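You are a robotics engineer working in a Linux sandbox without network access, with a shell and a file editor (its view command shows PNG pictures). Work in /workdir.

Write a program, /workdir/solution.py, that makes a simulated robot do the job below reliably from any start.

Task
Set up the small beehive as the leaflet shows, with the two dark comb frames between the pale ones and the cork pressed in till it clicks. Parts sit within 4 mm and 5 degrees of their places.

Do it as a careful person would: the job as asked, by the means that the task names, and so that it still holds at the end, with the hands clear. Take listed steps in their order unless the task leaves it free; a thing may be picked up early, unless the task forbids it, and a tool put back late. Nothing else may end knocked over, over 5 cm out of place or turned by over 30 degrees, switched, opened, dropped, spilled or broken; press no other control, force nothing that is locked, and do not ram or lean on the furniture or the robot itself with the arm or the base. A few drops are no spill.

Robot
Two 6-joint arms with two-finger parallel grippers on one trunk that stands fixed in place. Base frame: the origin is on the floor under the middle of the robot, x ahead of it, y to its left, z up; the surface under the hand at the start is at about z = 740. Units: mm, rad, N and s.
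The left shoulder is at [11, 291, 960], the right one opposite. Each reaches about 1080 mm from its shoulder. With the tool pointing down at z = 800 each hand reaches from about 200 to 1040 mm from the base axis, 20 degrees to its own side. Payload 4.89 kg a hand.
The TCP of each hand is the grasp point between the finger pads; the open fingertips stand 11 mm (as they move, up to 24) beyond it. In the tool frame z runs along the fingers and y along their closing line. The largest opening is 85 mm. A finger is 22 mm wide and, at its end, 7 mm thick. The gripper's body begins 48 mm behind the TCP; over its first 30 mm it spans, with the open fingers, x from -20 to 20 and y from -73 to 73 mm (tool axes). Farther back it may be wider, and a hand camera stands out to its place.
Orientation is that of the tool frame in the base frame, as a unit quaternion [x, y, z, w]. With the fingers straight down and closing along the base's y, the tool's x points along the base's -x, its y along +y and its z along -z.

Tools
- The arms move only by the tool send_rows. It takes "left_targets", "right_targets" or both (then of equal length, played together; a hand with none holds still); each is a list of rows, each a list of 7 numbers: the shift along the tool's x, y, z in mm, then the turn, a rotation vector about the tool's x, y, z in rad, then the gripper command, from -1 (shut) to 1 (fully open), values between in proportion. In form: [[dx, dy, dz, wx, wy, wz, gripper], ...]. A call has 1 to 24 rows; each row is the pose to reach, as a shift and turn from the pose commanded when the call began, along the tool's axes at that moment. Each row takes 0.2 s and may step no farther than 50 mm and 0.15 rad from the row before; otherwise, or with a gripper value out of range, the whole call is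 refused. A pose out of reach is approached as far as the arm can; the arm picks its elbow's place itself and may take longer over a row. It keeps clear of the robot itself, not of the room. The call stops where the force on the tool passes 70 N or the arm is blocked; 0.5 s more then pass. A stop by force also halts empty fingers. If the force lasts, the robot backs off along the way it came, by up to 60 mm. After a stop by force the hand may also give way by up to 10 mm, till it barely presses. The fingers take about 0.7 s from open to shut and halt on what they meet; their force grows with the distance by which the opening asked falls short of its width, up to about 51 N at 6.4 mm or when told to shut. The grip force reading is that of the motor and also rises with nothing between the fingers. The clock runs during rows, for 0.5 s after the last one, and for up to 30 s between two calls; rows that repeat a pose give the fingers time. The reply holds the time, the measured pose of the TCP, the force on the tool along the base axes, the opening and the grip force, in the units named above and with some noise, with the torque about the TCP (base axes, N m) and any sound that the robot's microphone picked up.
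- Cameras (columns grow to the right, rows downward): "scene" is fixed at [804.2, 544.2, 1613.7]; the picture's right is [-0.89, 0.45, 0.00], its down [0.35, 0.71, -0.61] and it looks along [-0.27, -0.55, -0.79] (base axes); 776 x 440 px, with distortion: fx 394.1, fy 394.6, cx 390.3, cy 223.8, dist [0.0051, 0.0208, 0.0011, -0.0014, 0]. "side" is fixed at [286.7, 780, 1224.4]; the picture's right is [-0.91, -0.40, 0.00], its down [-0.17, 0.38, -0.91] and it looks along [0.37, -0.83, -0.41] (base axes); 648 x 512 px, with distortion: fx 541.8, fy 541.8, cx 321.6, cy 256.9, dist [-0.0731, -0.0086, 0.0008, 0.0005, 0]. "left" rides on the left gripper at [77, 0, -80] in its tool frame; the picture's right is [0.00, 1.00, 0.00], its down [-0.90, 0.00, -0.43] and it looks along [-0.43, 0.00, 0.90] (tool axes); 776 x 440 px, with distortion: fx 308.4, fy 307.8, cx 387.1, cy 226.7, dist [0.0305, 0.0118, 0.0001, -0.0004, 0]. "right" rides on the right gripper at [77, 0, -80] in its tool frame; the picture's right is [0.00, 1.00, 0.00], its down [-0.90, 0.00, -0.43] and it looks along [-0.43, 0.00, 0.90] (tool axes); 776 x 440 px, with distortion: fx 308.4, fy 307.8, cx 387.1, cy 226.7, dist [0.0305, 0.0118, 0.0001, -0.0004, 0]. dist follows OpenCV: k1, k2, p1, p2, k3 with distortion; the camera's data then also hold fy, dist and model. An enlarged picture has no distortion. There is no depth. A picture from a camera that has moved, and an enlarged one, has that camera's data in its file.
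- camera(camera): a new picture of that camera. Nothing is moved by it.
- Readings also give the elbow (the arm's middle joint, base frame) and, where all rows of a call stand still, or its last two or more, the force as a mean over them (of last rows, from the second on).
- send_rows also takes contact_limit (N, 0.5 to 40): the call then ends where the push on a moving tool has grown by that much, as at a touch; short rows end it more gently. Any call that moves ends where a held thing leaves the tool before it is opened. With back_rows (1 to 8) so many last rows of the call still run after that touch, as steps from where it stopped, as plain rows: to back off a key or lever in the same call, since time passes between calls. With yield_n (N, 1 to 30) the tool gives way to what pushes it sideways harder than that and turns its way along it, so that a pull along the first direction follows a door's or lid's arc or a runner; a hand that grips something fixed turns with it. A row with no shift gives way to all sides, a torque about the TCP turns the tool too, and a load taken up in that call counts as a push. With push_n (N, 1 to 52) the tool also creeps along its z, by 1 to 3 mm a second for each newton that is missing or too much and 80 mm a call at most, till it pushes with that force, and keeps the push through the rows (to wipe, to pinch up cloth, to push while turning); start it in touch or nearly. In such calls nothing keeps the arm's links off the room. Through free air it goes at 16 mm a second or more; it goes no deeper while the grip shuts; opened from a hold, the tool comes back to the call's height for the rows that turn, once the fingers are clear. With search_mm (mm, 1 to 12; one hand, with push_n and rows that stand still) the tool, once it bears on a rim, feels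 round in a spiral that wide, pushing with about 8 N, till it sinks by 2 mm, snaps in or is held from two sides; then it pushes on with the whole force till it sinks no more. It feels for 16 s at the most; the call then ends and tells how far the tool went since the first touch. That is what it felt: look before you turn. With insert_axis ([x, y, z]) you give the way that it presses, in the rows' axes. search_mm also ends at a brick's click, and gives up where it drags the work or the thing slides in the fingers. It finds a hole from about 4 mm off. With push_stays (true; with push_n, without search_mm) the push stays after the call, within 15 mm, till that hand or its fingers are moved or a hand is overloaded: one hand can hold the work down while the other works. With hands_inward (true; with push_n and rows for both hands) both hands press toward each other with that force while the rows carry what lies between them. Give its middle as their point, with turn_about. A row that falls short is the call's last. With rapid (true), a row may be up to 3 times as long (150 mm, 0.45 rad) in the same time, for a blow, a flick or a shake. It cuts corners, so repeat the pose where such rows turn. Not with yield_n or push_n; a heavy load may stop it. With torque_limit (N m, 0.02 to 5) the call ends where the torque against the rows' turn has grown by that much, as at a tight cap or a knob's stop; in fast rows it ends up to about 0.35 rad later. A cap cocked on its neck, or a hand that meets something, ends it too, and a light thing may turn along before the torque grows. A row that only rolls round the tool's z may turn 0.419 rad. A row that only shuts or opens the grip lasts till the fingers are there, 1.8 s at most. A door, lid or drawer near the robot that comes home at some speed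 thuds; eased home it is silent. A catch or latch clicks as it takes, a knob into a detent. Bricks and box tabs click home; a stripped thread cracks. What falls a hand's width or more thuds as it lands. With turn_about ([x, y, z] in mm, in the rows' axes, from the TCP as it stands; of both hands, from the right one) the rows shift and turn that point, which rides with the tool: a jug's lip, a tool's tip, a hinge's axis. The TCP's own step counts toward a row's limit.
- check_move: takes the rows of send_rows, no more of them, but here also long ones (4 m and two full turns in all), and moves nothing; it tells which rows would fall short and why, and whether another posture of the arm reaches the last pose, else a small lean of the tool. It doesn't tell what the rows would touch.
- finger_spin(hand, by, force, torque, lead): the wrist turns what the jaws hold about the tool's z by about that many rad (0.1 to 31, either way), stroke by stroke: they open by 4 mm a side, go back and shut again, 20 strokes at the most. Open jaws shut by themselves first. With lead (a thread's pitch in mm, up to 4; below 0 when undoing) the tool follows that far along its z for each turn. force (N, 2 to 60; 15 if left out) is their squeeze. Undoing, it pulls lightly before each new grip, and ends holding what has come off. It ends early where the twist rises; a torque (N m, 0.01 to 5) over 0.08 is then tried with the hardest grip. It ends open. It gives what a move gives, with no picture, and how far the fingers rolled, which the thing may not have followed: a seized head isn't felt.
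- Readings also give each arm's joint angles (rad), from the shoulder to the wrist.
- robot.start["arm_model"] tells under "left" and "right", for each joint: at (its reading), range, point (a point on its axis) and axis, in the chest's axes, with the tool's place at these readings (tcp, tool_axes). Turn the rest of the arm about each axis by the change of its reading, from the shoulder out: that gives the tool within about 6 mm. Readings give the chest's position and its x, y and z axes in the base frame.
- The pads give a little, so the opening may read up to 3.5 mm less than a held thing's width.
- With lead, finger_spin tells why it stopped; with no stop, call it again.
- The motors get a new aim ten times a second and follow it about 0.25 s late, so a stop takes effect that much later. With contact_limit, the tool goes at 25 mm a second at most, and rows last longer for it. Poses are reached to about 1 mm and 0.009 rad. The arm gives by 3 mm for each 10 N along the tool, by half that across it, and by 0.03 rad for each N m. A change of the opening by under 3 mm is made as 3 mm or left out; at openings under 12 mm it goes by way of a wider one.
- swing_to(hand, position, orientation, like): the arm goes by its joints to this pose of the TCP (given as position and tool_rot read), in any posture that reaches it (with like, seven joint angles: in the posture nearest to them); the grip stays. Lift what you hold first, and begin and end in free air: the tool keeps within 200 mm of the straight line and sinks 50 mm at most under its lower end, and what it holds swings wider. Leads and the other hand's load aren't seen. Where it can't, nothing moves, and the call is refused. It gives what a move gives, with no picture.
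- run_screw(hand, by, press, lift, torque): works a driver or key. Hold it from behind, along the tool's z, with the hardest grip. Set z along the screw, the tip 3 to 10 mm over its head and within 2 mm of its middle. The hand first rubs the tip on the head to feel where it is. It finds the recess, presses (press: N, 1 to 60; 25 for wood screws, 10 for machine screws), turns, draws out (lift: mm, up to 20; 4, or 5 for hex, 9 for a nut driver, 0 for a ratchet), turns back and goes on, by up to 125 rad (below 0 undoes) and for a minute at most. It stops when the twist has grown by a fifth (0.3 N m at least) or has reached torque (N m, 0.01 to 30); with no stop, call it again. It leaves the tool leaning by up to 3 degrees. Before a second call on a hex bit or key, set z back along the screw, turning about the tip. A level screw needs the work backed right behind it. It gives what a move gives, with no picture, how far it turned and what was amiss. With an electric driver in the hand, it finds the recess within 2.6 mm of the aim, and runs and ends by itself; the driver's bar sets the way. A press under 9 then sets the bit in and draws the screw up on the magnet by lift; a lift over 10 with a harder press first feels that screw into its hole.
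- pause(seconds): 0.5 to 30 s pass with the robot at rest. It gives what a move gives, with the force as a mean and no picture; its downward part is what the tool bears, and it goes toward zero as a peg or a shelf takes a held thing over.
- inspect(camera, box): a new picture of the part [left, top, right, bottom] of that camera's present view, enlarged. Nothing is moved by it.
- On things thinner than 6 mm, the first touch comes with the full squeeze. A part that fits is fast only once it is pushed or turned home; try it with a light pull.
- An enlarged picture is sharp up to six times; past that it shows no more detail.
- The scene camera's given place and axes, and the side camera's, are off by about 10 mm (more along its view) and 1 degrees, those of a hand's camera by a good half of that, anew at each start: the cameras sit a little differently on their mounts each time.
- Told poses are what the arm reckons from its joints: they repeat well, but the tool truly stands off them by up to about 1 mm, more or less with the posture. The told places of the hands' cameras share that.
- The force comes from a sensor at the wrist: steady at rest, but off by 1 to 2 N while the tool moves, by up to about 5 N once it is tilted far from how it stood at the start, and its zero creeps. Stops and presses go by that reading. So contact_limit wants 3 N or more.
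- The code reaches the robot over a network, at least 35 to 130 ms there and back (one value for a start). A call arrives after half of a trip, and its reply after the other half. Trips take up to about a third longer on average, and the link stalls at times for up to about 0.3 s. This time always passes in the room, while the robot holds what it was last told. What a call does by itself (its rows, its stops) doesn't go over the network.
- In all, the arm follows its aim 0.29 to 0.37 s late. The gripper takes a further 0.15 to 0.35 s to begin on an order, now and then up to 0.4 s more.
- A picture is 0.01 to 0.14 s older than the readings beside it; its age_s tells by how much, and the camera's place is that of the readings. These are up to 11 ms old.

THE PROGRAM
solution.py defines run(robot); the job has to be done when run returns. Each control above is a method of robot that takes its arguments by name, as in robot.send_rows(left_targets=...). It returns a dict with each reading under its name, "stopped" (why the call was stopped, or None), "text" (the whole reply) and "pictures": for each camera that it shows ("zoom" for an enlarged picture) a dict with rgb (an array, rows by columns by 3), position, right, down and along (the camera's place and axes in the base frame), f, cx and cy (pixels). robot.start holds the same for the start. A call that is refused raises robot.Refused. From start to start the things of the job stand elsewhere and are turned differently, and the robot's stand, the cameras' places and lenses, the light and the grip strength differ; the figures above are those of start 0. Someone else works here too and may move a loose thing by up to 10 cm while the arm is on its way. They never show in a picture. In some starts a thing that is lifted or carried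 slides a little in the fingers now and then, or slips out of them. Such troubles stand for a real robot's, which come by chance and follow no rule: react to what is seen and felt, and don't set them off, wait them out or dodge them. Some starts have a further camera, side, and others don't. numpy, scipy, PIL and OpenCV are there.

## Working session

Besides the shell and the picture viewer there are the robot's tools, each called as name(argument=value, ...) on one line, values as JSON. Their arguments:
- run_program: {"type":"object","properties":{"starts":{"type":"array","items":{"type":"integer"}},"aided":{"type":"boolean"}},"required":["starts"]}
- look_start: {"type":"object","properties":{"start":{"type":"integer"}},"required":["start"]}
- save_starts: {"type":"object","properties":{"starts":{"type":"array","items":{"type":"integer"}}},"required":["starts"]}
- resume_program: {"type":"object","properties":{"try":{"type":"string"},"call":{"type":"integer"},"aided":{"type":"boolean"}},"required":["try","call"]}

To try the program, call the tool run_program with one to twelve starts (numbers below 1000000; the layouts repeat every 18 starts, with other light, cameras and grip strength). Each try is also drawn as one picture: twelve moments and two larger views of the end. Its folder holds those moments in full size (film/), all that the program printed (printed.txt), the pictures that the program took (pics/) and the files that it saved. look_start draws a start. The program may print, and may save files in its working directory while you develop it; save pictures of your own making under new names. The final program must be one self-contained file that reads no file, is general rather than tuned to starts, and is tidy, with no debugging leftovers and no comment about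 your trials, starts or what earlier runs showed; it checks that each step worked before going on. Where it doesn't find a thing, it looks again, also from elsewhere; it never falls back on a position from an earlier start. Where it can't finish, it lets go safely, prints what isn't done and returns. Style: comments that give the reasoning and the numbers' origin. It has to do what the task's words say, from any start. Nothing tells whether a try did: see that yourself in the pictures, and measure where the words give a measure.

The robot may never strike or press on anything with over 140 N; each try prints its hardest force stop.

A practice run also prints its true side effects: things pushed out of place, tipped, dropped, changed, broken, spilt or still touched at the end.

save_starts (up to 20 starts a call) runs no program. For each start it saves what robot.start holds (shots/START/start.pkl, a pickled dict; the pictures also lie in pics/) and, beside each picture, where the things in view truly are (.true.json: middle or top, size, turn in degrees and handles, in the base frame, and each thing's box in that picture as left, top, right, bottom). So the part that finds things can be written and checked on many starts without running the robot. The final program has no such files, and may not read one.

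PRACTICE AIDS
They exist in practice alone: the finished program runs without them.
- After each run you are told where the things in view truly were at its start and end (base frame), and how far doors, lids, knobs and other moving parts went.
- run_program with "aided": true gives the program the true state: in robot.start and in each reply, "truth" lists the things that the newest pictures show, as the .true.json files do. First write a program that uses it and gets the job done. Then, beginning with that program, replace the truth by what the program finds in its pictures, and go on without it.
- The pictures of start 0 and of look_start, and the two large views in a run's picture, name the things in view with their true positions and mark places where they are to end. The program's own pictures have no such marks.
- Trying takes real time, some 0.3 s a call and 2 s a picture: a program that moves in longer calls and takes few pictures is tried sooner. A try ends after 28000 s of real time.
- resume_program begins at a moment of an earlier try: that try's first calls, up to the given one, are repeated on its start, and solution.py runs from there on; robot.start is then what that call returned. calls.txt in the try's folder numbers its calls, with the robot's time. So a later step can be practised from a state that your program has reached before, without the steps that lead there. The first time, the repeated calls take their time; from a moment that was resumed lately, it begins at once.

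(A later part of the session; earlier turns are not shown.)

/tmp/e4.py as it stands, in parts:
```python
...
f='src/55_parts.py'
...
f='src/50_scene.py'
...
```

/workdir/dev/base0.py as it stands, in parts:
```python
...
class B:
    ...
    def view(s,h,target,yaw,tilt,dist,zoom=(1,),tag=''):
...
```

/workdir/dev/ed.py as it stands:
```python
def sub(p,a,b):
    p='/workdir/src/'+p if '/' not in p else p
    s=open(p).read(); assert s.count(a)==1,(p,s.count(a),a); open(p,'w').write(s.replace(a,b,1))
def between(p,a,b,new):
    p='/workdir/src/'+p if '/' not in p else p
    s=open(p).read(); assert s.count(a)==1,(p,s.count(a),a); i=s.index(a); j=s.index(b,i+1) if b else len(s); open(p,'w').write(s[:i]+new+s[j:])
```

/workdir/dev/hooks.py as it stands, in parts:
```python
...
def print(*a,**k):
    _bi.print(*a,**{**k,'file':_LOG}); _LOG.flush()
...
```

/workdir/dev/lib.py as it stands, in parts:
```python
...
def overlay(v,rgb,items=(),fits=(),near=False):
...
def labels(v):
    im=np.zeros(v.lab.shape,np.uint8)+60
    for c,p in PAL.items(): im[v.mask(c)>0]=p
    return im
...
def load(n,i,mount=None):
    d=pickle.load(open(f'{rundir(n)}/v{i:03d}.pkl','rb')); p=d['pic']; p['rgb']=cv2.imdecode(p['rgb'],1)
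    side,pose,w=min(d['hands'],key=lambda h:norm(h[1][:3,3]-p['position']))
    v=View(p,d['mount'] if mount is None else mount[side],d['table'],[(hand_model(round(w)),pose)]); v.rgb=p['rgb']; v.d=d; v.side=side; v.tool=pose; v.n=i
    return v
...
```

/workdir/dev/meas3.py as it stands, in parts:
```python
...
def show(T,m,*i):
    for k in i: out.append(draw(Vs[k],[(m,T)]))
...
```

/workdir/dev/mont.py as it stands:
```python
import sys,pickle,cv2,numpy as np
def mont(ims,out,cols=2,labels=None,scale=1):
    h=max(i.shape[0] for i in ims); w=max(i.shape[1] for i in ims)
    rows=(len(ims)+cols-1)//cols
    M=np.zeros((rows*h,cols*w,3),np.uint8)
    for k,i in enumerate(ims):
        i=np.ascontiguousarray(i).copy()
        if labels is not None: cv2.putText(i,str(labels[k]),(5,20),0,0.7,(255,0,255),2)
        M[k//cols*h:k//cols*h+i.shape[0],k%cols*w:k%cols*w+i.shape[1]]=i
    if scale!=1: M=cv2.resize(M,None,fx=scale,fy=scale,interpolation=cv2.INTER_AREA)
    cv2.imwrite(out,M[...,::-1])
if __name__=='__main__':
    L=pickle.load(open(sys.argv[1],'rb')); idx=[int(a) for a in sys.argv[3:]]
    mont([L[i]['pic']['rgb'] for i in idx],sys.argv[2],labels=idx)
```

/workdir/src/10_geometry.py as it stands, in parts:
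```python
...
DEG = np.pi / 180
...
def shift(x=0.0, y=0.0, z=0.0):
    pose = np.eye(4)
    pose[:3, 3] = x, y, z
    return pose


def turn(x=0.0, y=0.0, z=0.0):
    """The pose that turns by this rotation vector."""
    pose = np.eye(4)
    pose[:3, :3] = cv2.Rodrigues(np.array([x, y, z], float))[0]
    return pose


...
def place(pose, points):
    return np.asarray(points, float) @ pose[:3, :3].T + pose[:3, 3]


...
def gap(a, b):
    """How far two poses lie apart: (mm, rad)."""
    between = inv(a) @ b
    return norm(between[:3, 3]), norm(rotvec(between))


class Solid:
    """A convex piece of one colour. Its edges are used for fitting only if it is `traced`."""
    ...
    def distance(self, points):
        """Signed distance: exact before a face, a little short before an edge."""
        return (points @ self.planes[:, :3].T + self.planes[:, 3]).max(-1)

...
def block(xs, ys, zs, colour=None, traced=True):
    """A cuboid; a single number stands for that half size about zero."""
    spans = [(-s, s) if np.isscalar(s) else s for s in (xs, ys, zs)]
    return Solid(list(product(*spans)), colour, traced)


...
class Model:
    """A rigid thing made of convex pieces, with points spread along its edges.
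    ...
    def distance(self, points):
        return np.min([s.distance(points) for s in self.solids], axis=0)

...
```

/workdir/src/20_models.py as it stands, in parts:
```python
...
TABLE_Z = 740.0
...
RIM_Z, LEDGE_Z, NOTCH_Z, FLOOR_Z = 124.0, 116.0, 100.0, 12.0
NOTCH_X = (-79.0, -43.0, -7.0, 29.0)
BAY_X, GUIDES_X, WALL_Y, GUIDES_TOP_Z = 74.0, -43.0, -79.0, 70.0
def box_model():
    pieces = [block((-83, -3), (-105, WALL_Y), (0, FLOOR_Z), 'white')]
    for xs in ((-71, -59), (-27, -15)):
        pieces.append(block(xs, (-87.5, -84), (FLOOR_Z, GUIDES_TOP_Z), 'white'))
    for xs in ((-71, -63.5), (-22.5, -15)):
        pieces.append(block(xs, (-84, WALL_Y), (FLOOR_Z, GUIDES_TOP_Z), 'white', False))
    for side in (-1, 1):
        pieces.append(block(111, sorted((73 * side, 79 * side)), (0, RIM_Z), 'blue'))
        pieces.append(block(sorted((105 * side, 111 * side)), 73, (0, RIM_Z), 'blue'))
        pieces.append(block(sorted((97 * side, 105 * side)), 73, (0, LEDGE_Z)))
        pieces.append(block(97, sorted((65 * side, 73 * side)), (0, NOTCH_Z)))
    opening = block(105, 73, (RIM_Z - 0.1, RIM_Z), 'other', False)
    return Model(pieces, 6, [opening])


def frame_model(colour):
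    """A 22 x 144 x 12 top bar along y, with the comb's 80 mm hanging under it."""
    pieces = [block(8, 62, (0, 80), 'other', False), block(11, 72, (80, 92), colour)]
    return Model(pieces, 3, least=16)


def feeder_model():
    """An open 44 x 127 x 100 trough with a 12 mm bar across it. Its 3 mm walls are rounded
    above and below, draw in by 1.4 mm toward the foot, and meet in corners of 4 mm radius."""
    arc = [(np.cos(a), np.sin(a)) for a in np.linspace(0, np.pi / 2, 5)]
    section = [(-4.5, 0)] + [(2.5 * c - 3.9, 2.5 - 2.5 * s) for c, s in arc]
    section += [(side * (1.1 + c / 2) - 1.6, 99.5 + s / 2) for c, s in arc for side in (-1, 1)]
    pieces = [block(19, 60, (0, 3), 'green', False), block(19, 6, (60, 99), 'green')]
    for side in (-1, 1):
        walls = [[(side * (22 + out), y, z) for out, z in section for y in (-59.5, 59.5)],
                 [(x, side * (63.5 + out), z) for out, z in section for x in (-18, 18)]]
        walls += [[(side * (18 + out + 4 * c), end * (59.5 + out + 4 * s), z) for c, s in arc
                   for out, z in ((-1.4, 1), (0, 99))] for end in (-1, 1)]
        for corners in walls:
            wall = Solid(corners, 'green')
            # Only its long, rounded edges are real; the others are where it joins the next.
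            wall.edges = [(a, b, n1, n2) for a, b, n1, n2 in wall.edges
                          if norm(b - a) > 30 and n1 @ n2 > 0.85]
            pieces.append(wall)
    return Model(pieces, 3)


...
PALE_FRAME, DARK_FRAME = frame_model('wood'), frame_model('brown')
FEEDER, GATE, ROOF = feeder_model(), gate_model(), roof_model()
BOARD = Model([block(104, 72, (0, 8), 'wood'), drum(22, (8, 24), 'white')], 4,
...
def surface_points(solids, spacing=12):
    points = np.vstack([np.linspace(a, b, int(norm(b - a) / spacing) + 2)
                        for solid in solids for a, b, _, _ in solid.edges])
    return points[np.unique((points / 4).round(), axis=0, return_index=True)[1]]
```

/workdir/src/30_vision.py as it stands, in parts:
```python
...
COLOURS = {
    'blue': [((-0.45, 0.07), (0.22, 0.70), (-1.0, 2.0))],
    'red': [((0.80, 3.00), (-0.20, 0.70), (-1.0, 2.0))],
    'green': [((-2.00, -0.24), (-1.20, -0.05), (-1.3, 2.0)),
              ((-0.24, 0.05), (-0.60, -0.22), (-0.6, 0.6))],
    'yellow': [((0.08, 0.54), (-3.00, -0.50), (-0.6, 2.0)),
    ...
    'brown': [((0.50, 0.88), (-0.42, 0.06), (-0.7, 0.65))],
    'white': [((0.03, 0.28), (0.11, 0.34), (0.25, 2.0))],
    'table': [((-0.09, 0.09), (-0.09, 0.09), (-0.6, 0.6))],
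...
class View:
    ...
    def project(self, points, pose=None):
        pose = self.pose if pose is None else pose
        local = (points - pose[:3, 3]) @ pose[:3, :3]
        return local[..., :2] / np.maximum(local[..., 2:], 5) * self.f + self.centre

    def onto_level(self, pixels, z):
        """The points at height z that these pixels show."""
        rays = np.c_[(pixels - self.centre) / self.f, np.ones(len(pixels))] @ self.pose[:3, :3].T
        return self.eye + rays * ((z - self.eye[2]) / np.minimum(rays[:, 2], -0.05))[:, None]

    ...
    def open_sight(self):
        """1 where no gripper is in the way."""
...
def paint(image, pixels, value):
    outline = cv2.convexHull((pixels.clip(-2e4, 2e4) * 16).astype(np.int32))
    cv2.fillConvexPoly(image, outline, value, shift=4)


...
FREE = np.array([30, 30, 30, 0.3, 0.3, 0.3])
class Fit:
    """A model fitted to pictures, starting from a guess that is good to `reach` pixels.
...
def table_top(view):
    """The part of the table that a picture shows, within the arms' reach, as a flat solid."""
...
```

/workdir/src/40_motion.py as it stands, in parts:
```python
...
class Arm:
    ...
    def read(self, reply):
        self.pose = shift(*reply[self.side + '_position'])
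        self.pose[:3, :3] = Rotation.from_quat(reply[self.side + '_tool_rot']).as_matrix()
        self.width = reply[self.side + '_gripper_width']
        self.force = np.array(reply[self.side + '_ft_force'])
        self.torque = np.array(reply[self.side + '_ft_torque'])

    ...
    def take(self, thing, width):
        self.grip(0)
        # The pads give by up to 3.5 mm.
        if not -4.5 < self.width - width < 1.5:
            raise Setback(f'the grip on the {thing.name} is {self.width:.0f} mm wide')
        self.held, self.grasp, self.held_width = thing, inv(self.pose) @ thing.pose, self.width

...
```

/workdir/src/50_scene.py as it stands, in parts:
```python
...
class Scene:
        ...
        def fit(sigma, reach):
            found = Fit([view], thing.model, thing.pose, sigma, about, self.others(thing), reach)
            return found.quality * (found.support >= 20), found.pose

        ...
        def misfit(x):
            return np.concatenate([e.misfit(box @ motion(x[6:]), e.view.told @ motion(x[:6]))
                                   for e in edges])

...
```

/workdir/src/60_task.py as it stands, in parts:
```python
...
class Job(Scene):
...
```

View /workdir/pics/a.png

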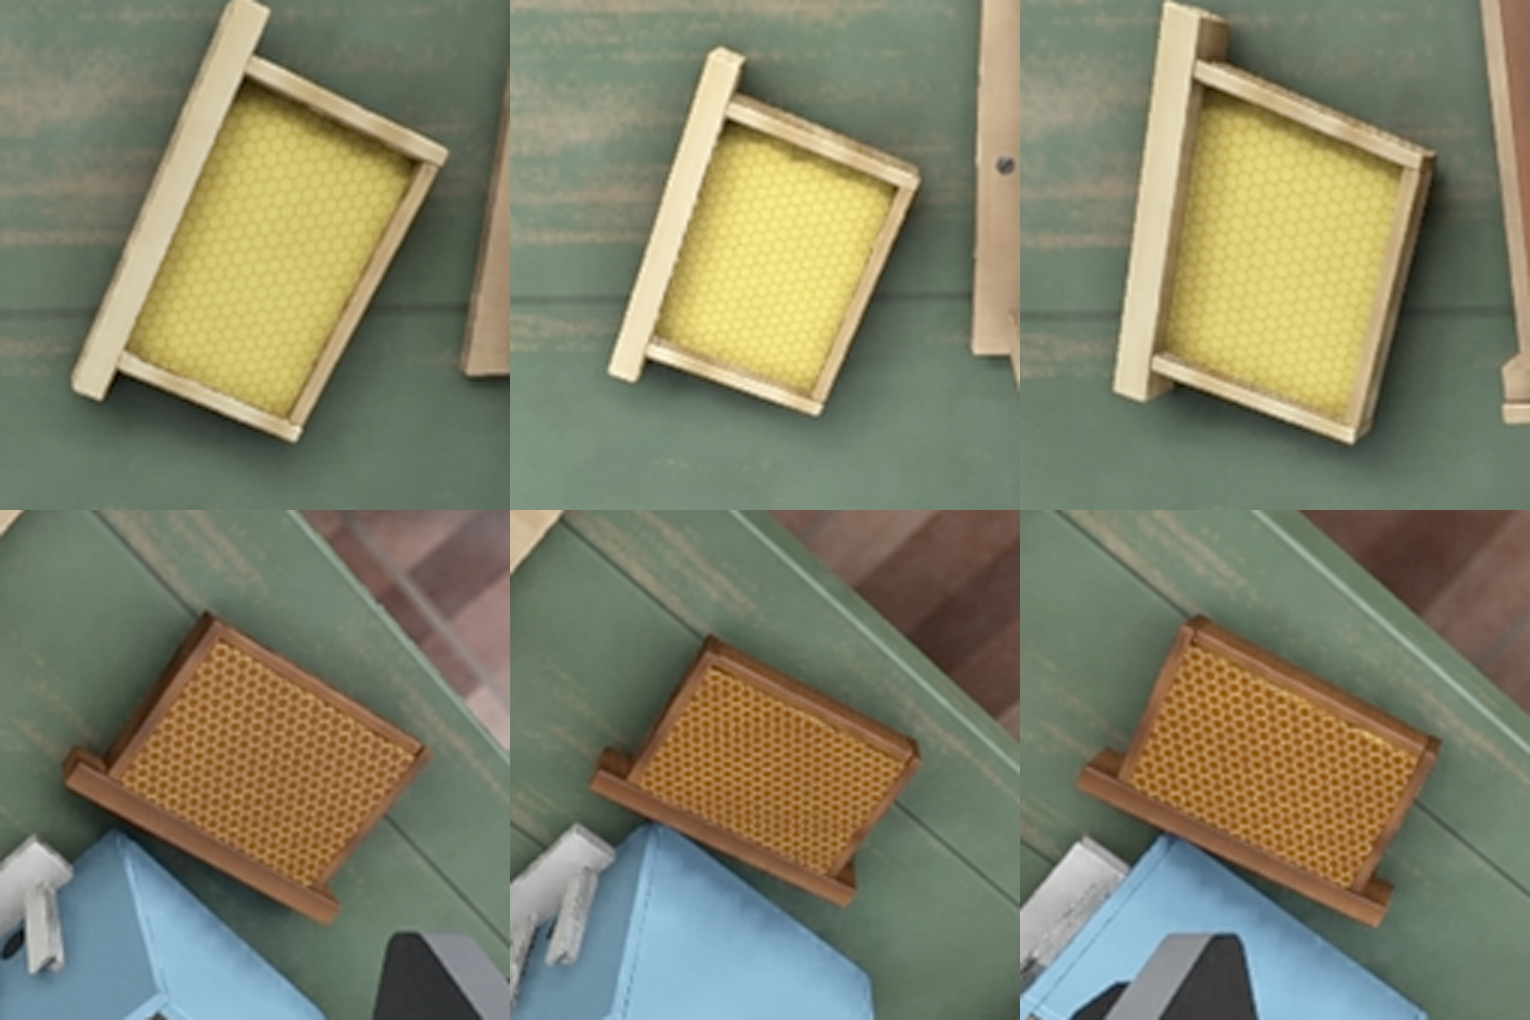

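```bash
cd /workdir && cat > src/35_hunt.py <<'E'
# ---------------------------------------------------------------------------
# Finding a thing that has fallen, and may lie any way up on anything.
# ---------------------------------------------------------------------------

# What a piece with no colour of its own may look like: bare wood, a comb, the leaflet's print.
LOOKS = {None: ('wood', 'brown'), 'other': ('wood', 'brown', 'comb', 'yellow'), 'any': COLOURS}


class Evidence:
    """For every other pixel of a picture, how much it speaks for a thing's being there: its
    colours count where the known things don't account for them, and other colours against it."""

    def __init__(self, view, model, known, table):
        def mask(colours):
            return np.max([view.mask(colour)[::2, ::2] for colour in colours], axis=0)

        pixels = np.dstack(np.meshgrid(*[np.arange(0, n, 2.0) for n in view.size]))
        ground = view.onto_level(pixels.reshape(-1, 2), TABLE_Z).reshape(*pixels.shape[:2], 3)
        depth = (ground - view.eye) @ view.pose[:3, 2]
        rays = (ground - view.eye) / depth[..., None]
        explained = np.maximum(mask(['table']), table.distance(ground) > 0)
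        for thing, pose in known:
            eye = place(inv(pose), view.eye)
            for solid in thing.solids:
                corners, hit = place(pose, solid.corners), np.zeros(depth.shape, np.uint8)
                if ((corners - view.eye) @ view.pose[:3, 2]).min() > 5:
                    paint(hit, view.project(corners) / 2, 1)
                hit = hit > 0
                facing = solid.planes[solid.planes @ np.r_[eye, 1] > 0]
                rate = np.minimum(rays[hit] @ pose[:3, :3] @ facing[:, :3].T, -1e-3)
                entry = (-(facing @ np.r_[eye, 1]) / rate).max(1, initial=0)
                nearer = entry < depth[hit]
                hit[hit] = nearer
                depth[hit] = entry[nearer]
                explained[hit] = mask(LOOKS.get(solid.colour, [solid.colour]))[hit]
        own = mask({solid.colour for solid in model.solids} & set(COLOURS))
        merit = own * (1 - 0.9 * explained) - (1 - own) * (0.3 + 0.7 * explained)
        self.merit, self.depth = np.pad(merit * view.open_sight()[::2, ::2], 1), np.pad(depth, 1)
        lens = [[view.f / 2, 0, view.centre[0] / 2 + 1.5], [0, view.f / 2, view.centre[1] / 2 + 1.5],
                [0, 0, 1]]
        self.camera, self.eye = lens @ inv(view.pose)[:3], view.eye

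    def at(self, poses, points):
        """(merit, depth) of a model's points at many poses; a hidden point has no merit."""
        x, y, z = ((self.camera @ poses) @ np.c_[points, np.ones(len(points))].T).transpose(1, 0, 2)
        z = np.maximum(z, 20)
        rows, columns = self.merit.shape
        index = (y / z).clip(0, rows - 1).astype(int) * columns + (x / z).clip(0, columns - 1).astype(int)
        return self.merit.take(index) * (z < self.depth.take(index) + 8), z

    def weigh(self, poses, points, normals):
        """The merit within a convex skin's outline, for each of many poses."""
        merit, z = self.at(poses, points)
        eyes = np.einsum('pij,pi->pj', poses[:, :3, :3], self.eye - poses[:, :3, 3])
        return (merit * (eyes @ normals.T - (points * normals).sum(1)).clip(0) / (z * z * z)).sum(1)


def skin(model, rng, count=160):
    """Points spread evenly over a model's convex hull, about its middle, and their normals."""
    hull = ConvexHull(model.corners - model.middle)
    a, b, c = hull.points[hull.simplices].transpose(1, 0, 2)
    area = norm(np.cross(b - a, c - a), axis=1).cumsum()
    face = np.searchsorted(area, (np.arange(count) + 0.5) / count * area[-1])
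    points = np.einsum('ki,kij->kj', rng.dirichlet((1, 1, 1), count), hull.points[hull.simplices[face]])
    return points, hull.equations[face, :3]


def hunt(views, model, known, table, count=8):
    """Rough poses of a thing that is seen in several pictures, best first.

    It is strewn at random over the places where its colours show in two pictures at least;
    the best throws then climb to the poses whose outlines cover those colours best.
    """
    rng = np.random.default_rng(0)
    evidence = [Evidence(view, model, known, table) for view in views]
    points, normals = skin(model, rng)

    def weigh(poses):
        poses[:, 2, 3] = np.maximum(poses[:, 2, 3], TABLE_Z - (poses[:, 2, :3] @ points.T).min(1))
        return sum(e.weigh(poses, points, normals) for e in evidence)

    grid = np.mgrid[200:1150:9, -800:800:9, TABLE_Z + 5:TABLE_Z + 200:12].reshape(3, -1).T
    grid = grid[table.distance(grid) < 0]
    votes = np.array([e.at(np.eye(4)[None], grid)[0][0] for e in evidence])
    odds = votes.sum(0).clip(0) ** 2 * ((votes > 0).sum(0) > 1)
    if not odds.any():
        return []
    poses = np.tile(np.eye(4), (4000, 1, 1))
    poses[:, :3, :3] = Rotation.from_quat(rng.normal(size=(len(poses), 4))).as_matrix()
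    poses[:, :3, 3] = rng.choice(grid, len(poses), p=odds / odds.sum())
    scores = weigh(poses)
    for keep, strides in ((400, np.geomspace(0.5, 0.15, 30)), (100, np.geomspace(0.25, 0.02, 90))):
        best = np.argsort(-scores)[:keep]
        poses, scores = poses[best], scores[best]
        for stride in strides:
            tries = poses.copy()
            turns = Rotation.from_rotvec(rng.normal(size=(keep, 3)) * stride).as_matrix()
            tries[:, :3, :3] = turns @ poses[:, :3, :3]
            tries[:, :3, 3] += rng.normal(size=(keep, 3)) * stride * model.radius / 2
            new = weigh(tries)
            poses[new > scores], scores = tries[new > scores], np.maximum(new, scores)
    found = []
    for pose in poses[np.argsort(-scores)]:
        if not any(gap(pose, p)[0] < 12 and abs(np.diag(inv(p) @ pose)).min() > 0.96 for p in found):
            found.append(pose)
    # An outline hardly tells which way round a thing lies, so each comes with its half turns.
    return [pose @ turn(*half) @ shift(*-model.middle)
            for pose in found[:count] for half in np.vstack([np.zeros(3), np.pi * np.eye(3)])]


E
python3 - <<'E'
exec(open('dev/ed.py').read())
sub('src/30_vision.py',"""    'white': [(""","""    'comb': [((0.50, 1.00), (-1.30, -0.42), (-0.9, 0.65))],
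    'white': [(""")
sub('src/20_models.py',"""    pieces = [block((-83, -3), (-105, WALL_Y), (0, FLOOR_Z), 'white')]
""","""    pieces = [block(105, 73, (0, FLOOR_Z)), block((-83, -3), (-105, WALL_Y), (0, FLOOR_Z), 'white')]
""")
sub('src/20_models.py',"""        pieces.append(block(97, sorted((65 * side, 73 * side)), (0, NOTCH_Z)))
""","""        pieces.append(block(97, sorted((65 * side, 73 * side)), (0, NOTCH_Z)))
        teeth = np.r_[-97, np.add.outer(NOTCH_X, (-12, 12)).ravel(), 97].reshape(-1, 2)
        pieces += [block(xs, sorted((65 * side, 73 * side)), (NOTCH_Z, LEDGE_Z)) for xs in teeth]
""")
between('src/20_models.py','def frame_model','def feeder_model','''def frame_model(colour, comb=None):
    """A 22 x 144 x 12 top bar along y, with 80 mm of frame hanging under it. While it hangs,
    only the bar is in sight; the rest is traced if the comb's colour is given."""
    pieces = [block(8, 57, (0, 80), colour if comb else 'other', bool(comb)),
              block(11, 72, (80, 92), colour)]
    return Model(pieces + [block(7, 51, (6, 80), comb, False)] * bool(comb), 3, least=16)


''')
sub('src/20_models.py',"FEEDER, GATE, ROOF =","FALLEN = {PALE_FRAME: frame_model('wood', 'yellow'), DARK_FRAME: frame_model('brown', 'comb')}\nFEEDER, GATE, ROOF =")
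E
cat > dev/t_hunt.py <<'E'
exec(open('/workdir/dev/lib.py').read())
J=Job(FakeRobot); T={t.name:t for t in J.things}
CASES=[('18:0','first pale frame',(17,18,19)),('18:0','feeder',(29,30,31)),('18:0','cork',(35,36,37)),('18:4','first pale frame',(14,15,16)),('18:4','feeder',(26,27,28)),('18:4','cork',(32,33,34)),('18:8','crown board',(56,57,58)),
('18:15','first pale frame',(26,27,28)),('18:15','first dark frame',(32,33,34)),('18:15','feeder',(38,39,40)),('18:15','cork',(44,45,46)),('18:15','gate',(38,39,40)),('14:14','first dark frame',(48,49,50)),('16:28','first pale frame',(15,16,17))]
def case(run,name,idx):
    vs=[load(run,i) for i in idx]; P=vs[-1].d['poses']
    if run=='14:14': name=[n for n in P if P[n] is None][0]
    m=T[name].model; m=FALLEN.get(m,m)
    known=[(T[n].model,p) for n,p in P.items() if p is not None and n!=name]
    table=Solid(np.vstack([table_top(v).corners for v in vs]))
    return vs,name,m,known,table
if __name__=='__main__':
  ims=[]
  for k,(run,name,idx) in enumerate(CASES):
    if len(sys.argv)>1 and str(k) not in sys.argv[1:]: continue
    vs,name,m,known,table=case(run,name,idx)
    t0=time.time(); G=hunt(vs,m,known,table); t1=time.time()
    F=[Fit(vs,m,g,FREE,None,known) for g in G]; o=np.argsort([-f.quality*f.cover for f in F]); f=F[o[0]]
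    tr=[t for v in vs for t in v.d['truth'] if t['name'].split()[-1]==name.split()[-1]]; mid=place(f.pose,m.middle)
    tr=min(tr,key=lambda t:norm(t['centre']-mid),default={'centre':mid*np.nan,'tilt':0})
    other=next((F[i] for i in o if norm(place(F[i].pose,m.middle)-mid)>5 or abs(F[i].pose[:3,2]@f.pose[:3,2]-1)>.02),f)
    print(k,run,name,f'{t1-t0:.1f}+{time.time()-t1:.1f}s #{o[0]} q{f.quality:.2f} c{f.cover:.2f} (next q{other.quality:.2f} c{other.cover:.2f})',mid,'err',mid-tr['centre'],'tilt',round(np.arccos(f.pose[2,2])/DEG),tr.get('tilt'))
    v=max(f.edges,key=lambda e:len(e.pixels)).view; im=overlay(v,v.rgb,[(m,f.pose)],[f]); u=v.project(mid).astype(int).clip((110,110),(666,330))
    ims.append(cv2.resize(im[u[1]-110:u[1]+110,u[0]-110:u[0]+110],(310,310)))
  mont(ims,'/workdir/pics/a.png',5,labels=list(range(len(ims))))
E
python3 dev/t_hunt.py
```

```text
0 18:0 first pale frame 1.0+3.2s #20 q0.78 c0.52 (next q0.77 c0.29) [ 785.79 -399.31  756.45] err [-2.21 -0.31  1.45] tilt 97 95
1 18:0 feeder 0.8+3.1s #12 q0.98 c0.96 (next q0.92 c0.89) [ 620.17 -628.68  761.15] err [-0.83 -0.68  0.15] tilt 89 89
2 18:0 cork 0.7+2.2s #11 q0.99 c0.99 (next q0.77 c0.77) [596.99 496.97 756.56] err [-1.01 -0.03 -0.44] tilt 89 90
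3 18:4 first pale frame 0.8+3.3s #25 q0.28 c0.23 (next q0.23 c0.18) [657.31  67.01 817.93] err [ 3.31 -2.99 18.93] tilt 104 84
4 18:4 feeder 0.7+2.7s #6 q0.97 c0.97 (next q0.94 c0.94) [ 887.45 -101.17  761.78] err [0.45 0.83 0.78] tilt 89 89
5 18:4 cork 0.8+1.6s #21 q0.99 c0.99 (next q0.93 c0.93) [499.92 103.25 745.87] err [nan nan nan] tilt 13 0
6 18:8 crown board 0.7+2.1s #10 q0.85 c0.68 (next q0.86 c0.67) [853.41 -95.03 752.32] err [nan nan nan] tilt 0 0
7 18:15 first pale frame 0.7+3.0s #0 q0.86 c0.86 (next q0.50 c0.50) [ 648.06 -494.46  750.09] err [ 0.06 -0.46 -0.91] tilt 89 89
8 18:15 first dark frame 0.8+3.8s #12 q0.90 c0.90 (next q0.46 c0.46) [403.52 -88.64 750.85] err [ 0.52  1.36 -0.15] tilt 89 89
9 18:15 feeder 0.6+2.4s #1 q0.97 c0.97 (next q0.95 c0.95) [752.02 513.57 761.83] err [-0.98 -0.43  0.83] tilt 89 89
10 18:15 cork 0.8+1.5s #30 q0.75 c0.59 (next q0.72 c0.57) [566.08 342.75 755.6 ] err [ 3.08  0.75 -1.4 ] tilt 18 90
11 18:15 gate 0.6+2.6s #4 q0.99 c0.99 (next q0.95 c0.95) [656.79 357.82 766.41] err [-0.21 -0.18  0.41] tilt 45 45
12 14:14 second dark frame 0.8+3.2s #12 q0.72 c0.72 (next q0.71 c0.70) [590.01 -17.83 875.24] err [0.01 0.17 0.24] tilt 48 47
13 16:28 first pale frame 0.8+5.1s #20 q0.76 c0.76 (next q0.39 c0.36) [ 590.13 -127.83  785.61] err [-0.87  1.17 -0.39] tilt 0 0
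```

View /workdir/pics/a.png

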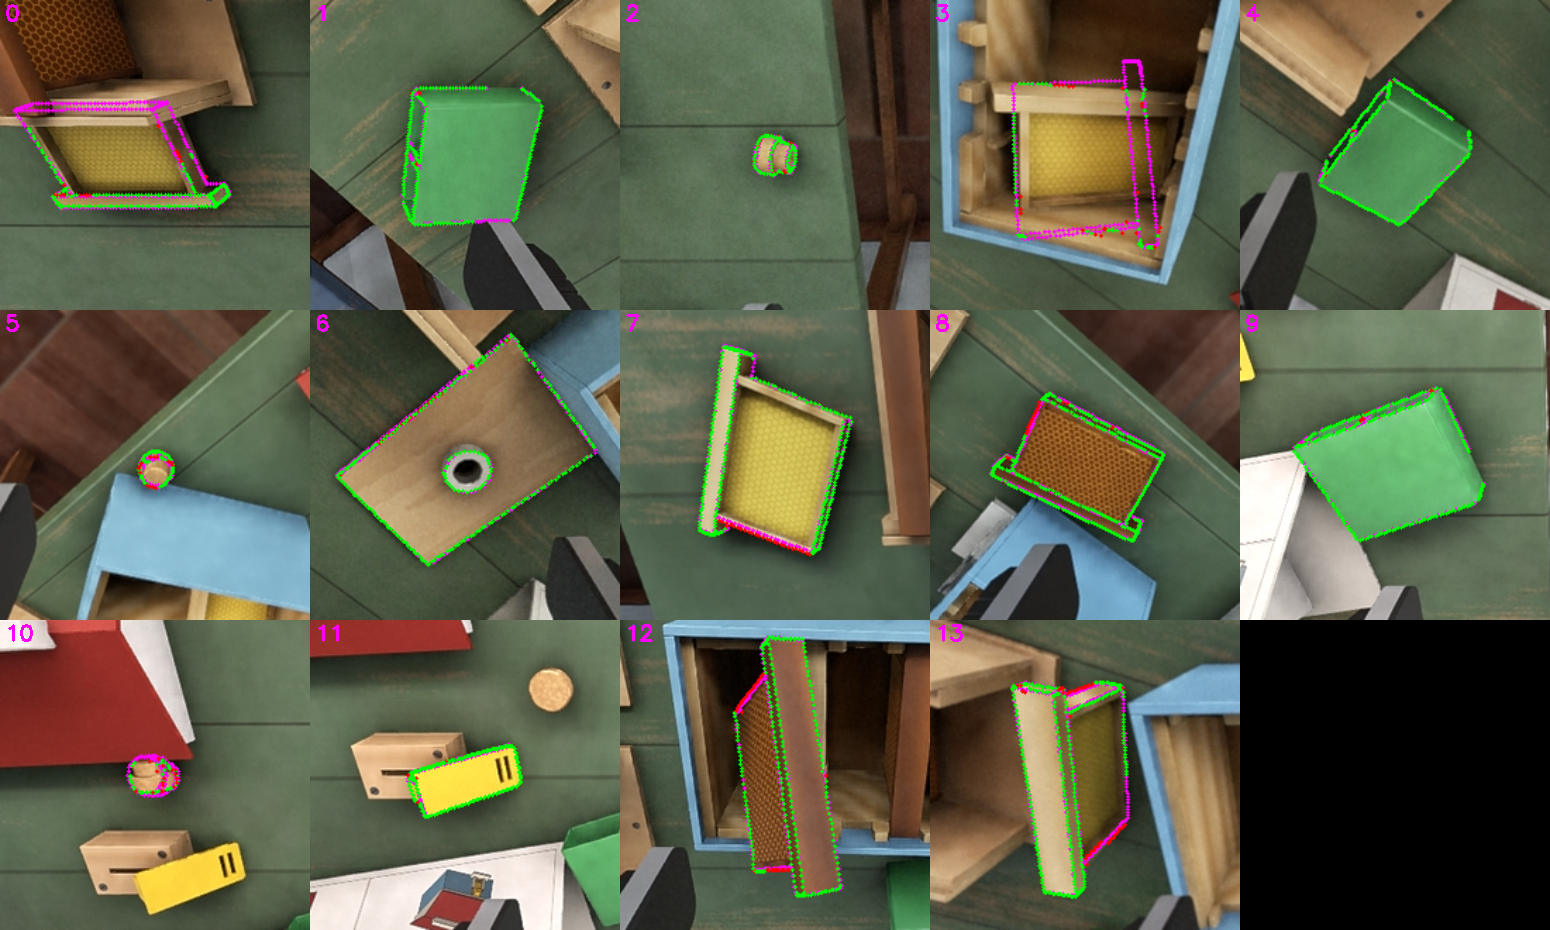

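```bash
cd /workdir && cat > /tmp/a.py <<'E'
import sys; sys.argv=sys.argv[:1]
src=open('/workdir/dev/t_hunt.py').read().split("if __name__")[0]; exec(src)
for k in (7,8,12,13):
    vs,name,m,known,table=case(*CASES[k])
    F=max((Fit(vs,m,g,FREE,None,known) for g in hunt(vs,m,known,table)),key=lambda f:f.quality*f.cover)
    col=m.solids[1].colour
    out=[]
    for hx,hy,z0 in product((7,8,9),(54,55,56,57),(0,1)):
        mm=Model([block(hx,hy,(z0,80),col),block(11,72,(80,92),col)],3,least=16)
        f=Fit(vs,mm,F.pose,FREE,None,known,4); r=np.concatenate([e.misfit(f.pose) for e in f.edges])
        out.append((round(np.minimum(r**2,2).mean(),3),hx,hy,z0,round(f.quality,2)))
    print(k,sorted(out)[:4])
vs,name,m,known,table=case(*CASES[3])
ims=[]
for v in vs:
    u=v.project(np.array((654,70,799.))).astype(int).clip((130,130),(646,310)); sl=np.s_[u[1]-130:u[1]+130,u[0]-130:u[0]+130]
    L=labels(v); L[(v.mask('comb')>0)]=(255,100,0)
    ims+=[cv2.resize(v.rgb[sl],None,fx=1.5,fy=1.5),cv2.resize(L[sl],None,fx=1.5,fy=1.5,interpolation=0)]
    y=v.logs[sl][v.mask('yellow')[sl]>0]; print(np.histogram(y[:,0],np.arange(.08,.56,.04))[0])
mont(ims[::2]+ims[1::2],'/workdir/pics/a.png',3)
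E
python3 /tmp/a.py
```

```text
7 [(np.float64(0.296), 8, 54, 0, 0.84), (np.float64(0.309), 7, 54, 0, 0.83), (np.float64(0.324), 9, 54, 0, 0.84), (np.float64(0.345), 9, 57, 0, 0.87)]
8 [(np.float64(0.372), 8, 57, 1, 0.89), (np.float64(0.394), 8, 57, 0, 0.89), (np.float64(0.399), 7, 57, 1, 0.88), (np.float64(0.405), 7, 57, 0, 0.88)]
12 [(np.float64(0.43), 9, 54, 0, 0.75), (np.float64(0.444), 9, 54, 1, 0.75), (np.float64(0.448), 9, 55, 0, 0.74), (np.float64(0.463), 9, 57, 1, 0.81)]
13 [(np.float64(0.362), 7, 55, 1, 0.72), (np.float64(0.366), 7, 54, 0, 0.73), (np.float64(0.374), 7, 55, 0, 0.75), (np.float64(0.377), 7, 54, 1, 0.72)]
[  0   0   0   0   7 396 545 593 552 372 175]
[  0   0   0   0  27 512 442 553 416 429  73]
[   0    0    0    0    5 1293  965  903 1032  774  192]
```

View /workdir/pics/a.png

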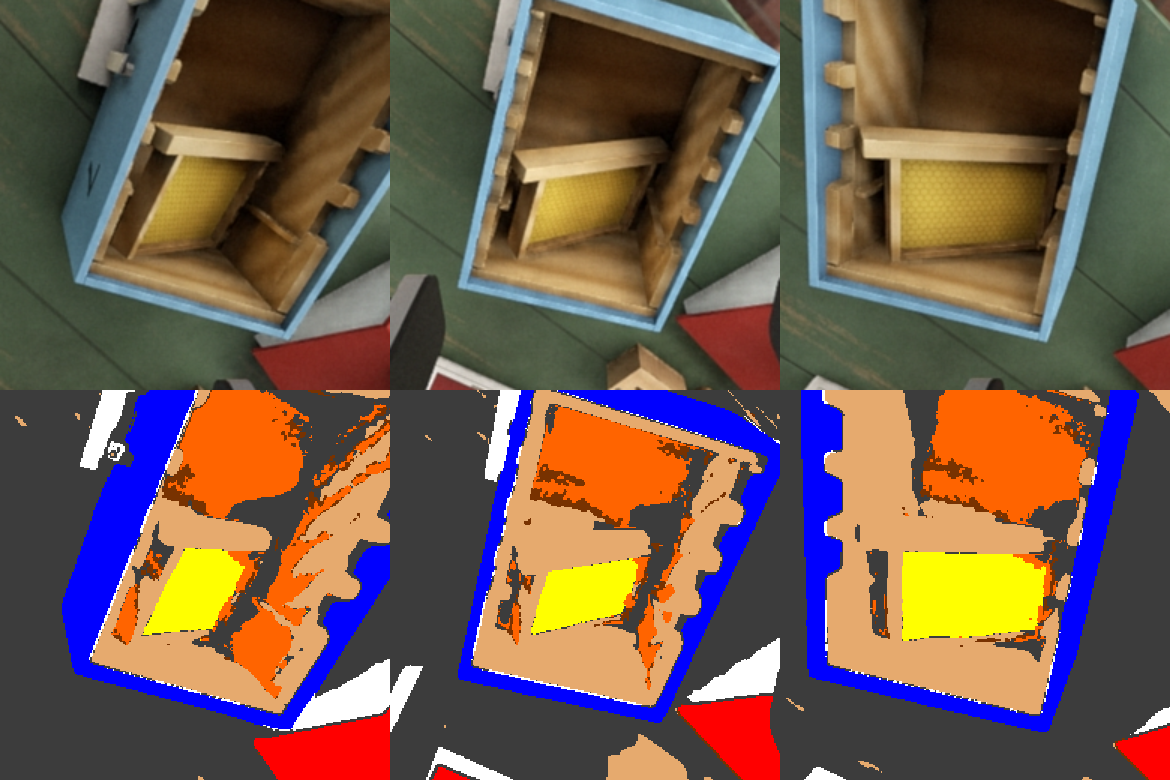

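```bash
cd /workdir && sed -i 's/(54,55,56,57)/(58,59,60,61,62)/; /^vs,name,m,known,table=case(\*CASES\[3\])/,$d' /tmp/a.py && python3 /tmp/a.py | sed 's/np.float64//g'
```

```text
7 [((0.202), 9, 58, 0, 0.95), ((0.234), 8, 58, 0, 0.92), ((0.245), 8, 59, 0, 0.94), ((0.252), 9, 59, 0, 0.92)]
8 [((0.263), 7, 58, 1, 0.88), ((0.271), 8, 58, 1, 0.88), ((0.28), 7, 58, 0, 0.89), ((0.296), 8, 58, 0, 0.89)]
12 [((0.321), 9, 58, 1, 0.89), ((0.33), 9, 59, 1, 0.89), ((0.331), 9, 58, 0, 0.88), ((0.344), 9, 59, 0, 0.87)]
13 [((0.305), 8, 60, 1, 0.87), ((0.316), 8, 60, 0, 0.87), ((0.353), 8, 59, 1, 0.86), ((0.354), 8, 59, 0, 0.86)]
```

```bash
cd /workdir && python3 - <<'E'
exec(open('dev/ed.py').read())
between('src/20_models.py','def frame_model','def feeder_model','''def frame_model(colour, comb=None):
    """A 22 x 144 x 12 top bar along y, with 80 mm of frame hanging under it. While it hangs,
    only the bar is in sight; the rest is traced if the comb's colour is given."""
    pieces = [block(8, 59, (0, 80), colour if comb else 'other', bool(comb)),
              block(11, 72, (80, 92), colour)]
    return Model(pieces, 3, [block(8.1, 53, (6, 80), comb, False)] if comb else [], least=16)


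''')
f='src/35_hunt.py'
sub(f,"LOOKS = {None: ('wood', 'brown'), ","LOOKS = {None: ('wood', 'brown', 'comb'), ")
sub(f,"def __init__(self, view, model, known, table):","def __init__(self, view, colours, known, table):")
sub(f,"""        def mask(colours):
            return np.max([view.mask(colour)[::2, ::2] for colour in colours], axis=0)
""","""        def mask(names):
            return np.max([view.mask(name)[::2, ::2] for name in names], axis=0)
""")
between(f,"        own = mask({solid","        lens =","""        own = np.array([mask([colour]) for colour in colours])
        merit = own * (1 - 0.9 * explained) - (1 - own) * (0.3 + 0.7 * explained)
        self.merit = np.pad(merit * view.open_sight()[::2, ::2], ((0, 0), (1, 1), (1, 1)))
        self.depth = np.pad(depth, 1)
""")
between(f,"    def at(self","def hunt",'''    def at(self, poses, points, colours):
        """(merit, depth) of a model's points at many poses; a hidden point has no merit."""
        x, y, z = ((self.camera @ poses) @ np.c_[points, np.ones(len(points))].T).transpose(1, 0, 2)
        z = np.maximum(z, 20)
        rows, columns = self.depth.shape
        row, column = (y / z).clip(0, rows - 1).astype(int), (x / z).clip(0, columns - 1).astype(int)
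        return self.merit[colours, row, column] * (z < self.depth[row, column] + 8), z

    def weigh(self, poses, points, normals, colours):
        """The merit within a convex skin's outline, for each of many poses."""
        merit, z = self.at(poses, points, colours)
        eyes = np.einsum('pij,pi->pj', poses[:, :3, :3], self.eye - poses[:, :3, 3])
        return (merit * (eyes @ normals.T - (points * normals).sum(1)).clip(0) / (z * z * z)).sum(1)


def skin(model, rng, count=240):
    """Points spread evenly over a model's convex hull, about its middle, with their normals
    and the colours of the nearest pieces."""
    hull = ConvexHull(model.corners)
    corners = hull.points[hull.simplices]
    area = norm(np.cross(corners[:, 1] - corners[:, 0], corners[:, 2] - corners[:, 0]), axis=1)
    face = np.searchsorted(area.cumsum() / area.sum(), (np.arange(count) + 0.5) / count)
    points = np.einsum('ki,kij->kj', rng.dirichlet((1, 1, 1), count), corners[face])
    pieces = [piece for piece in model.solids + model.decals if piece.colour in COLOURS]
    nearest = np.argmin([piece.distance(points) for piece in pieces], axis=0)
    return points - model.middle, hull.equations[face, :3], [pieces[k].colour for k in nearest]


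''')
sub(f,"""    evidence = [Evidence(view, model, known, table) for view in views]
    points, normals = skin(model, rng)
""","""    points, normals, colours = skin(model, rng)
    names, colours = np.unique(colours, return_inverse=True)
    evidence = [Evidence(view, names, known, table) for view in views]
""")
sub(f,"e.weigh(poses, points, normals)","e.weigh(poses, points, normals, colours)")
sub(f,"e.at(np.eye(4)[None], grid)[0][0]","e.at(np.eye(4)[None], grid, np.bincount(colours).argmax())[0][0]")
between(f,"    # An outline hardly tells",None,'''    # An outline hardly tells which way round a thing lies, so each pose comes with its half
    # turns, and the best one with all its quarter turns.
    guesses = []
    for rank, pose in enumerate(found[:count]):
        for twist in Rotation.create_group('D2' if rank else 'O').as_rotvec():
            guesses.append(pose @ turn(*twist) @ shift(*-model.middle))
    return guesses


def fit_anyhow(views, model, known, table):
    """The best fit of a thing that may lie any way up, or None if its colours don't show."""
    surface = surface_points(model.solids)

    def merit(fit):
        # It has to touch the table or a thing, without reaching into either.
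        points = place(fit.pose, surface)
        least = min([points[:, 2].min() - TABLE_Z]
                    + [thing.distance(place(inv(pose), points)).min() for thing, pose in known])
        misfit = np.concatenate([edges.misfit(fit.pose)[edges.outline] for edges in fit.edges])
        sharp = np.exp(-(misfit / 0.8) ** 2).sum() / max(1, fit.support)
        return sharp * fit.quality * fit.cover ** 0.5 - np.clip(abs(least) - 1.5, 0, 6) / 30

    fits = [Fit(views, model, guess, FREE, None, known) for guess in hunt(views, model, known, table)]
    return max(fits, key=merit, default=None)


''')
sub(f,"count=8):","count=6):")
g='dev/t_hunt.py'
between(g,"    t0=time.time(); G=","    tr=[","    t0=time.time(); f=fit_anyhow(vs,m,known,table)\n")
between(g,"    other=next","    v=max(","    print(k,run,name,f'{time.time()-t0:.1f}s q{f.quality:.2f} c{f.cover:.2f}',mid,'err',mid-tr['centre'],'tilt',round(np.arccos(f.pose[2,2])/DEG),tr.get('tilt'))\n")
E
python3 dev/t_hunt.py
```

```text
0 18:0 first pale frame 7.7s q0.85 c0.56 [ 785.69 -399.32  755.51] err [-2.31 -0.32  0.51] tilt 95 95
1 18:0 feeder 7.5s q0.98 c0.95 [ 620.16 -628.67  761.16] err [-0.84 -0.67  0.16] tilt 89 89
2 18:0 cork 4.6s q0.99 c0.99 [596.96 496.97 756.54] err [-1.04 -0.03 -0.46] tilt 89 90
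3 18:4 first pale frame 8.2s q0.63 c0.57 [653.56  70.01 798.06] err [-0.44  0.01 -0.94] tilt 83 84
4 18:4 feeder 7.0s q0.97 c0.97 [ 887.42 -101.25  761.85] err [0.42 0.75 0.85] tilt 89 89
5 18:4 cork 4.8s q0.93 c0.93 [499.74 104.3  753.37] err [nan nan nan] tilt 176 0
6 18:8 crown board 6.8s q0.85 c0.69 [853.4  -95.02 752.34] err [nan nan nan] tilt 0 0
7 18:15 first pale frame 8.7s q0.95 c0.95 [ 648.59 -494.75  750.02] err [ 0.59 -0.75 -0.98] tilt 89 89
8 18:15 first dark frame 8.8s q0.86 c0.86 [404.05 -88.43 749.52] err [ 1.05  1.57 -1.48] tilt 89 89
9 18:15 feeder 7.2s q0.97 c0.97 [752.02 513.57 761.83] err [-0.98 -0.43  0.83] tilt 89 89
10 18:15 cork 5.2s q0.91 c0.69 [563.02 341.99 757.55] err [ 0.02 -0.01  0.55] tilt 89 90
11 18:15 gate 6.2s q0.98 c0.98 [656.83 357.82 766.39] err [-0.17 -0.18  0.39] tilt 45 45
12 14:14 second dark frame 7.9s q0.62 c0.60 [590.03 -17.07 869.48] err [ 0.03  0.93 -5.52] tilt 42 47
13 16:28 first pale frame 8.8s q0.86 c0.86 [ 590.64 -127.8   785.46] err [-0.36  1.2  -0.54] tilt 0 0
```

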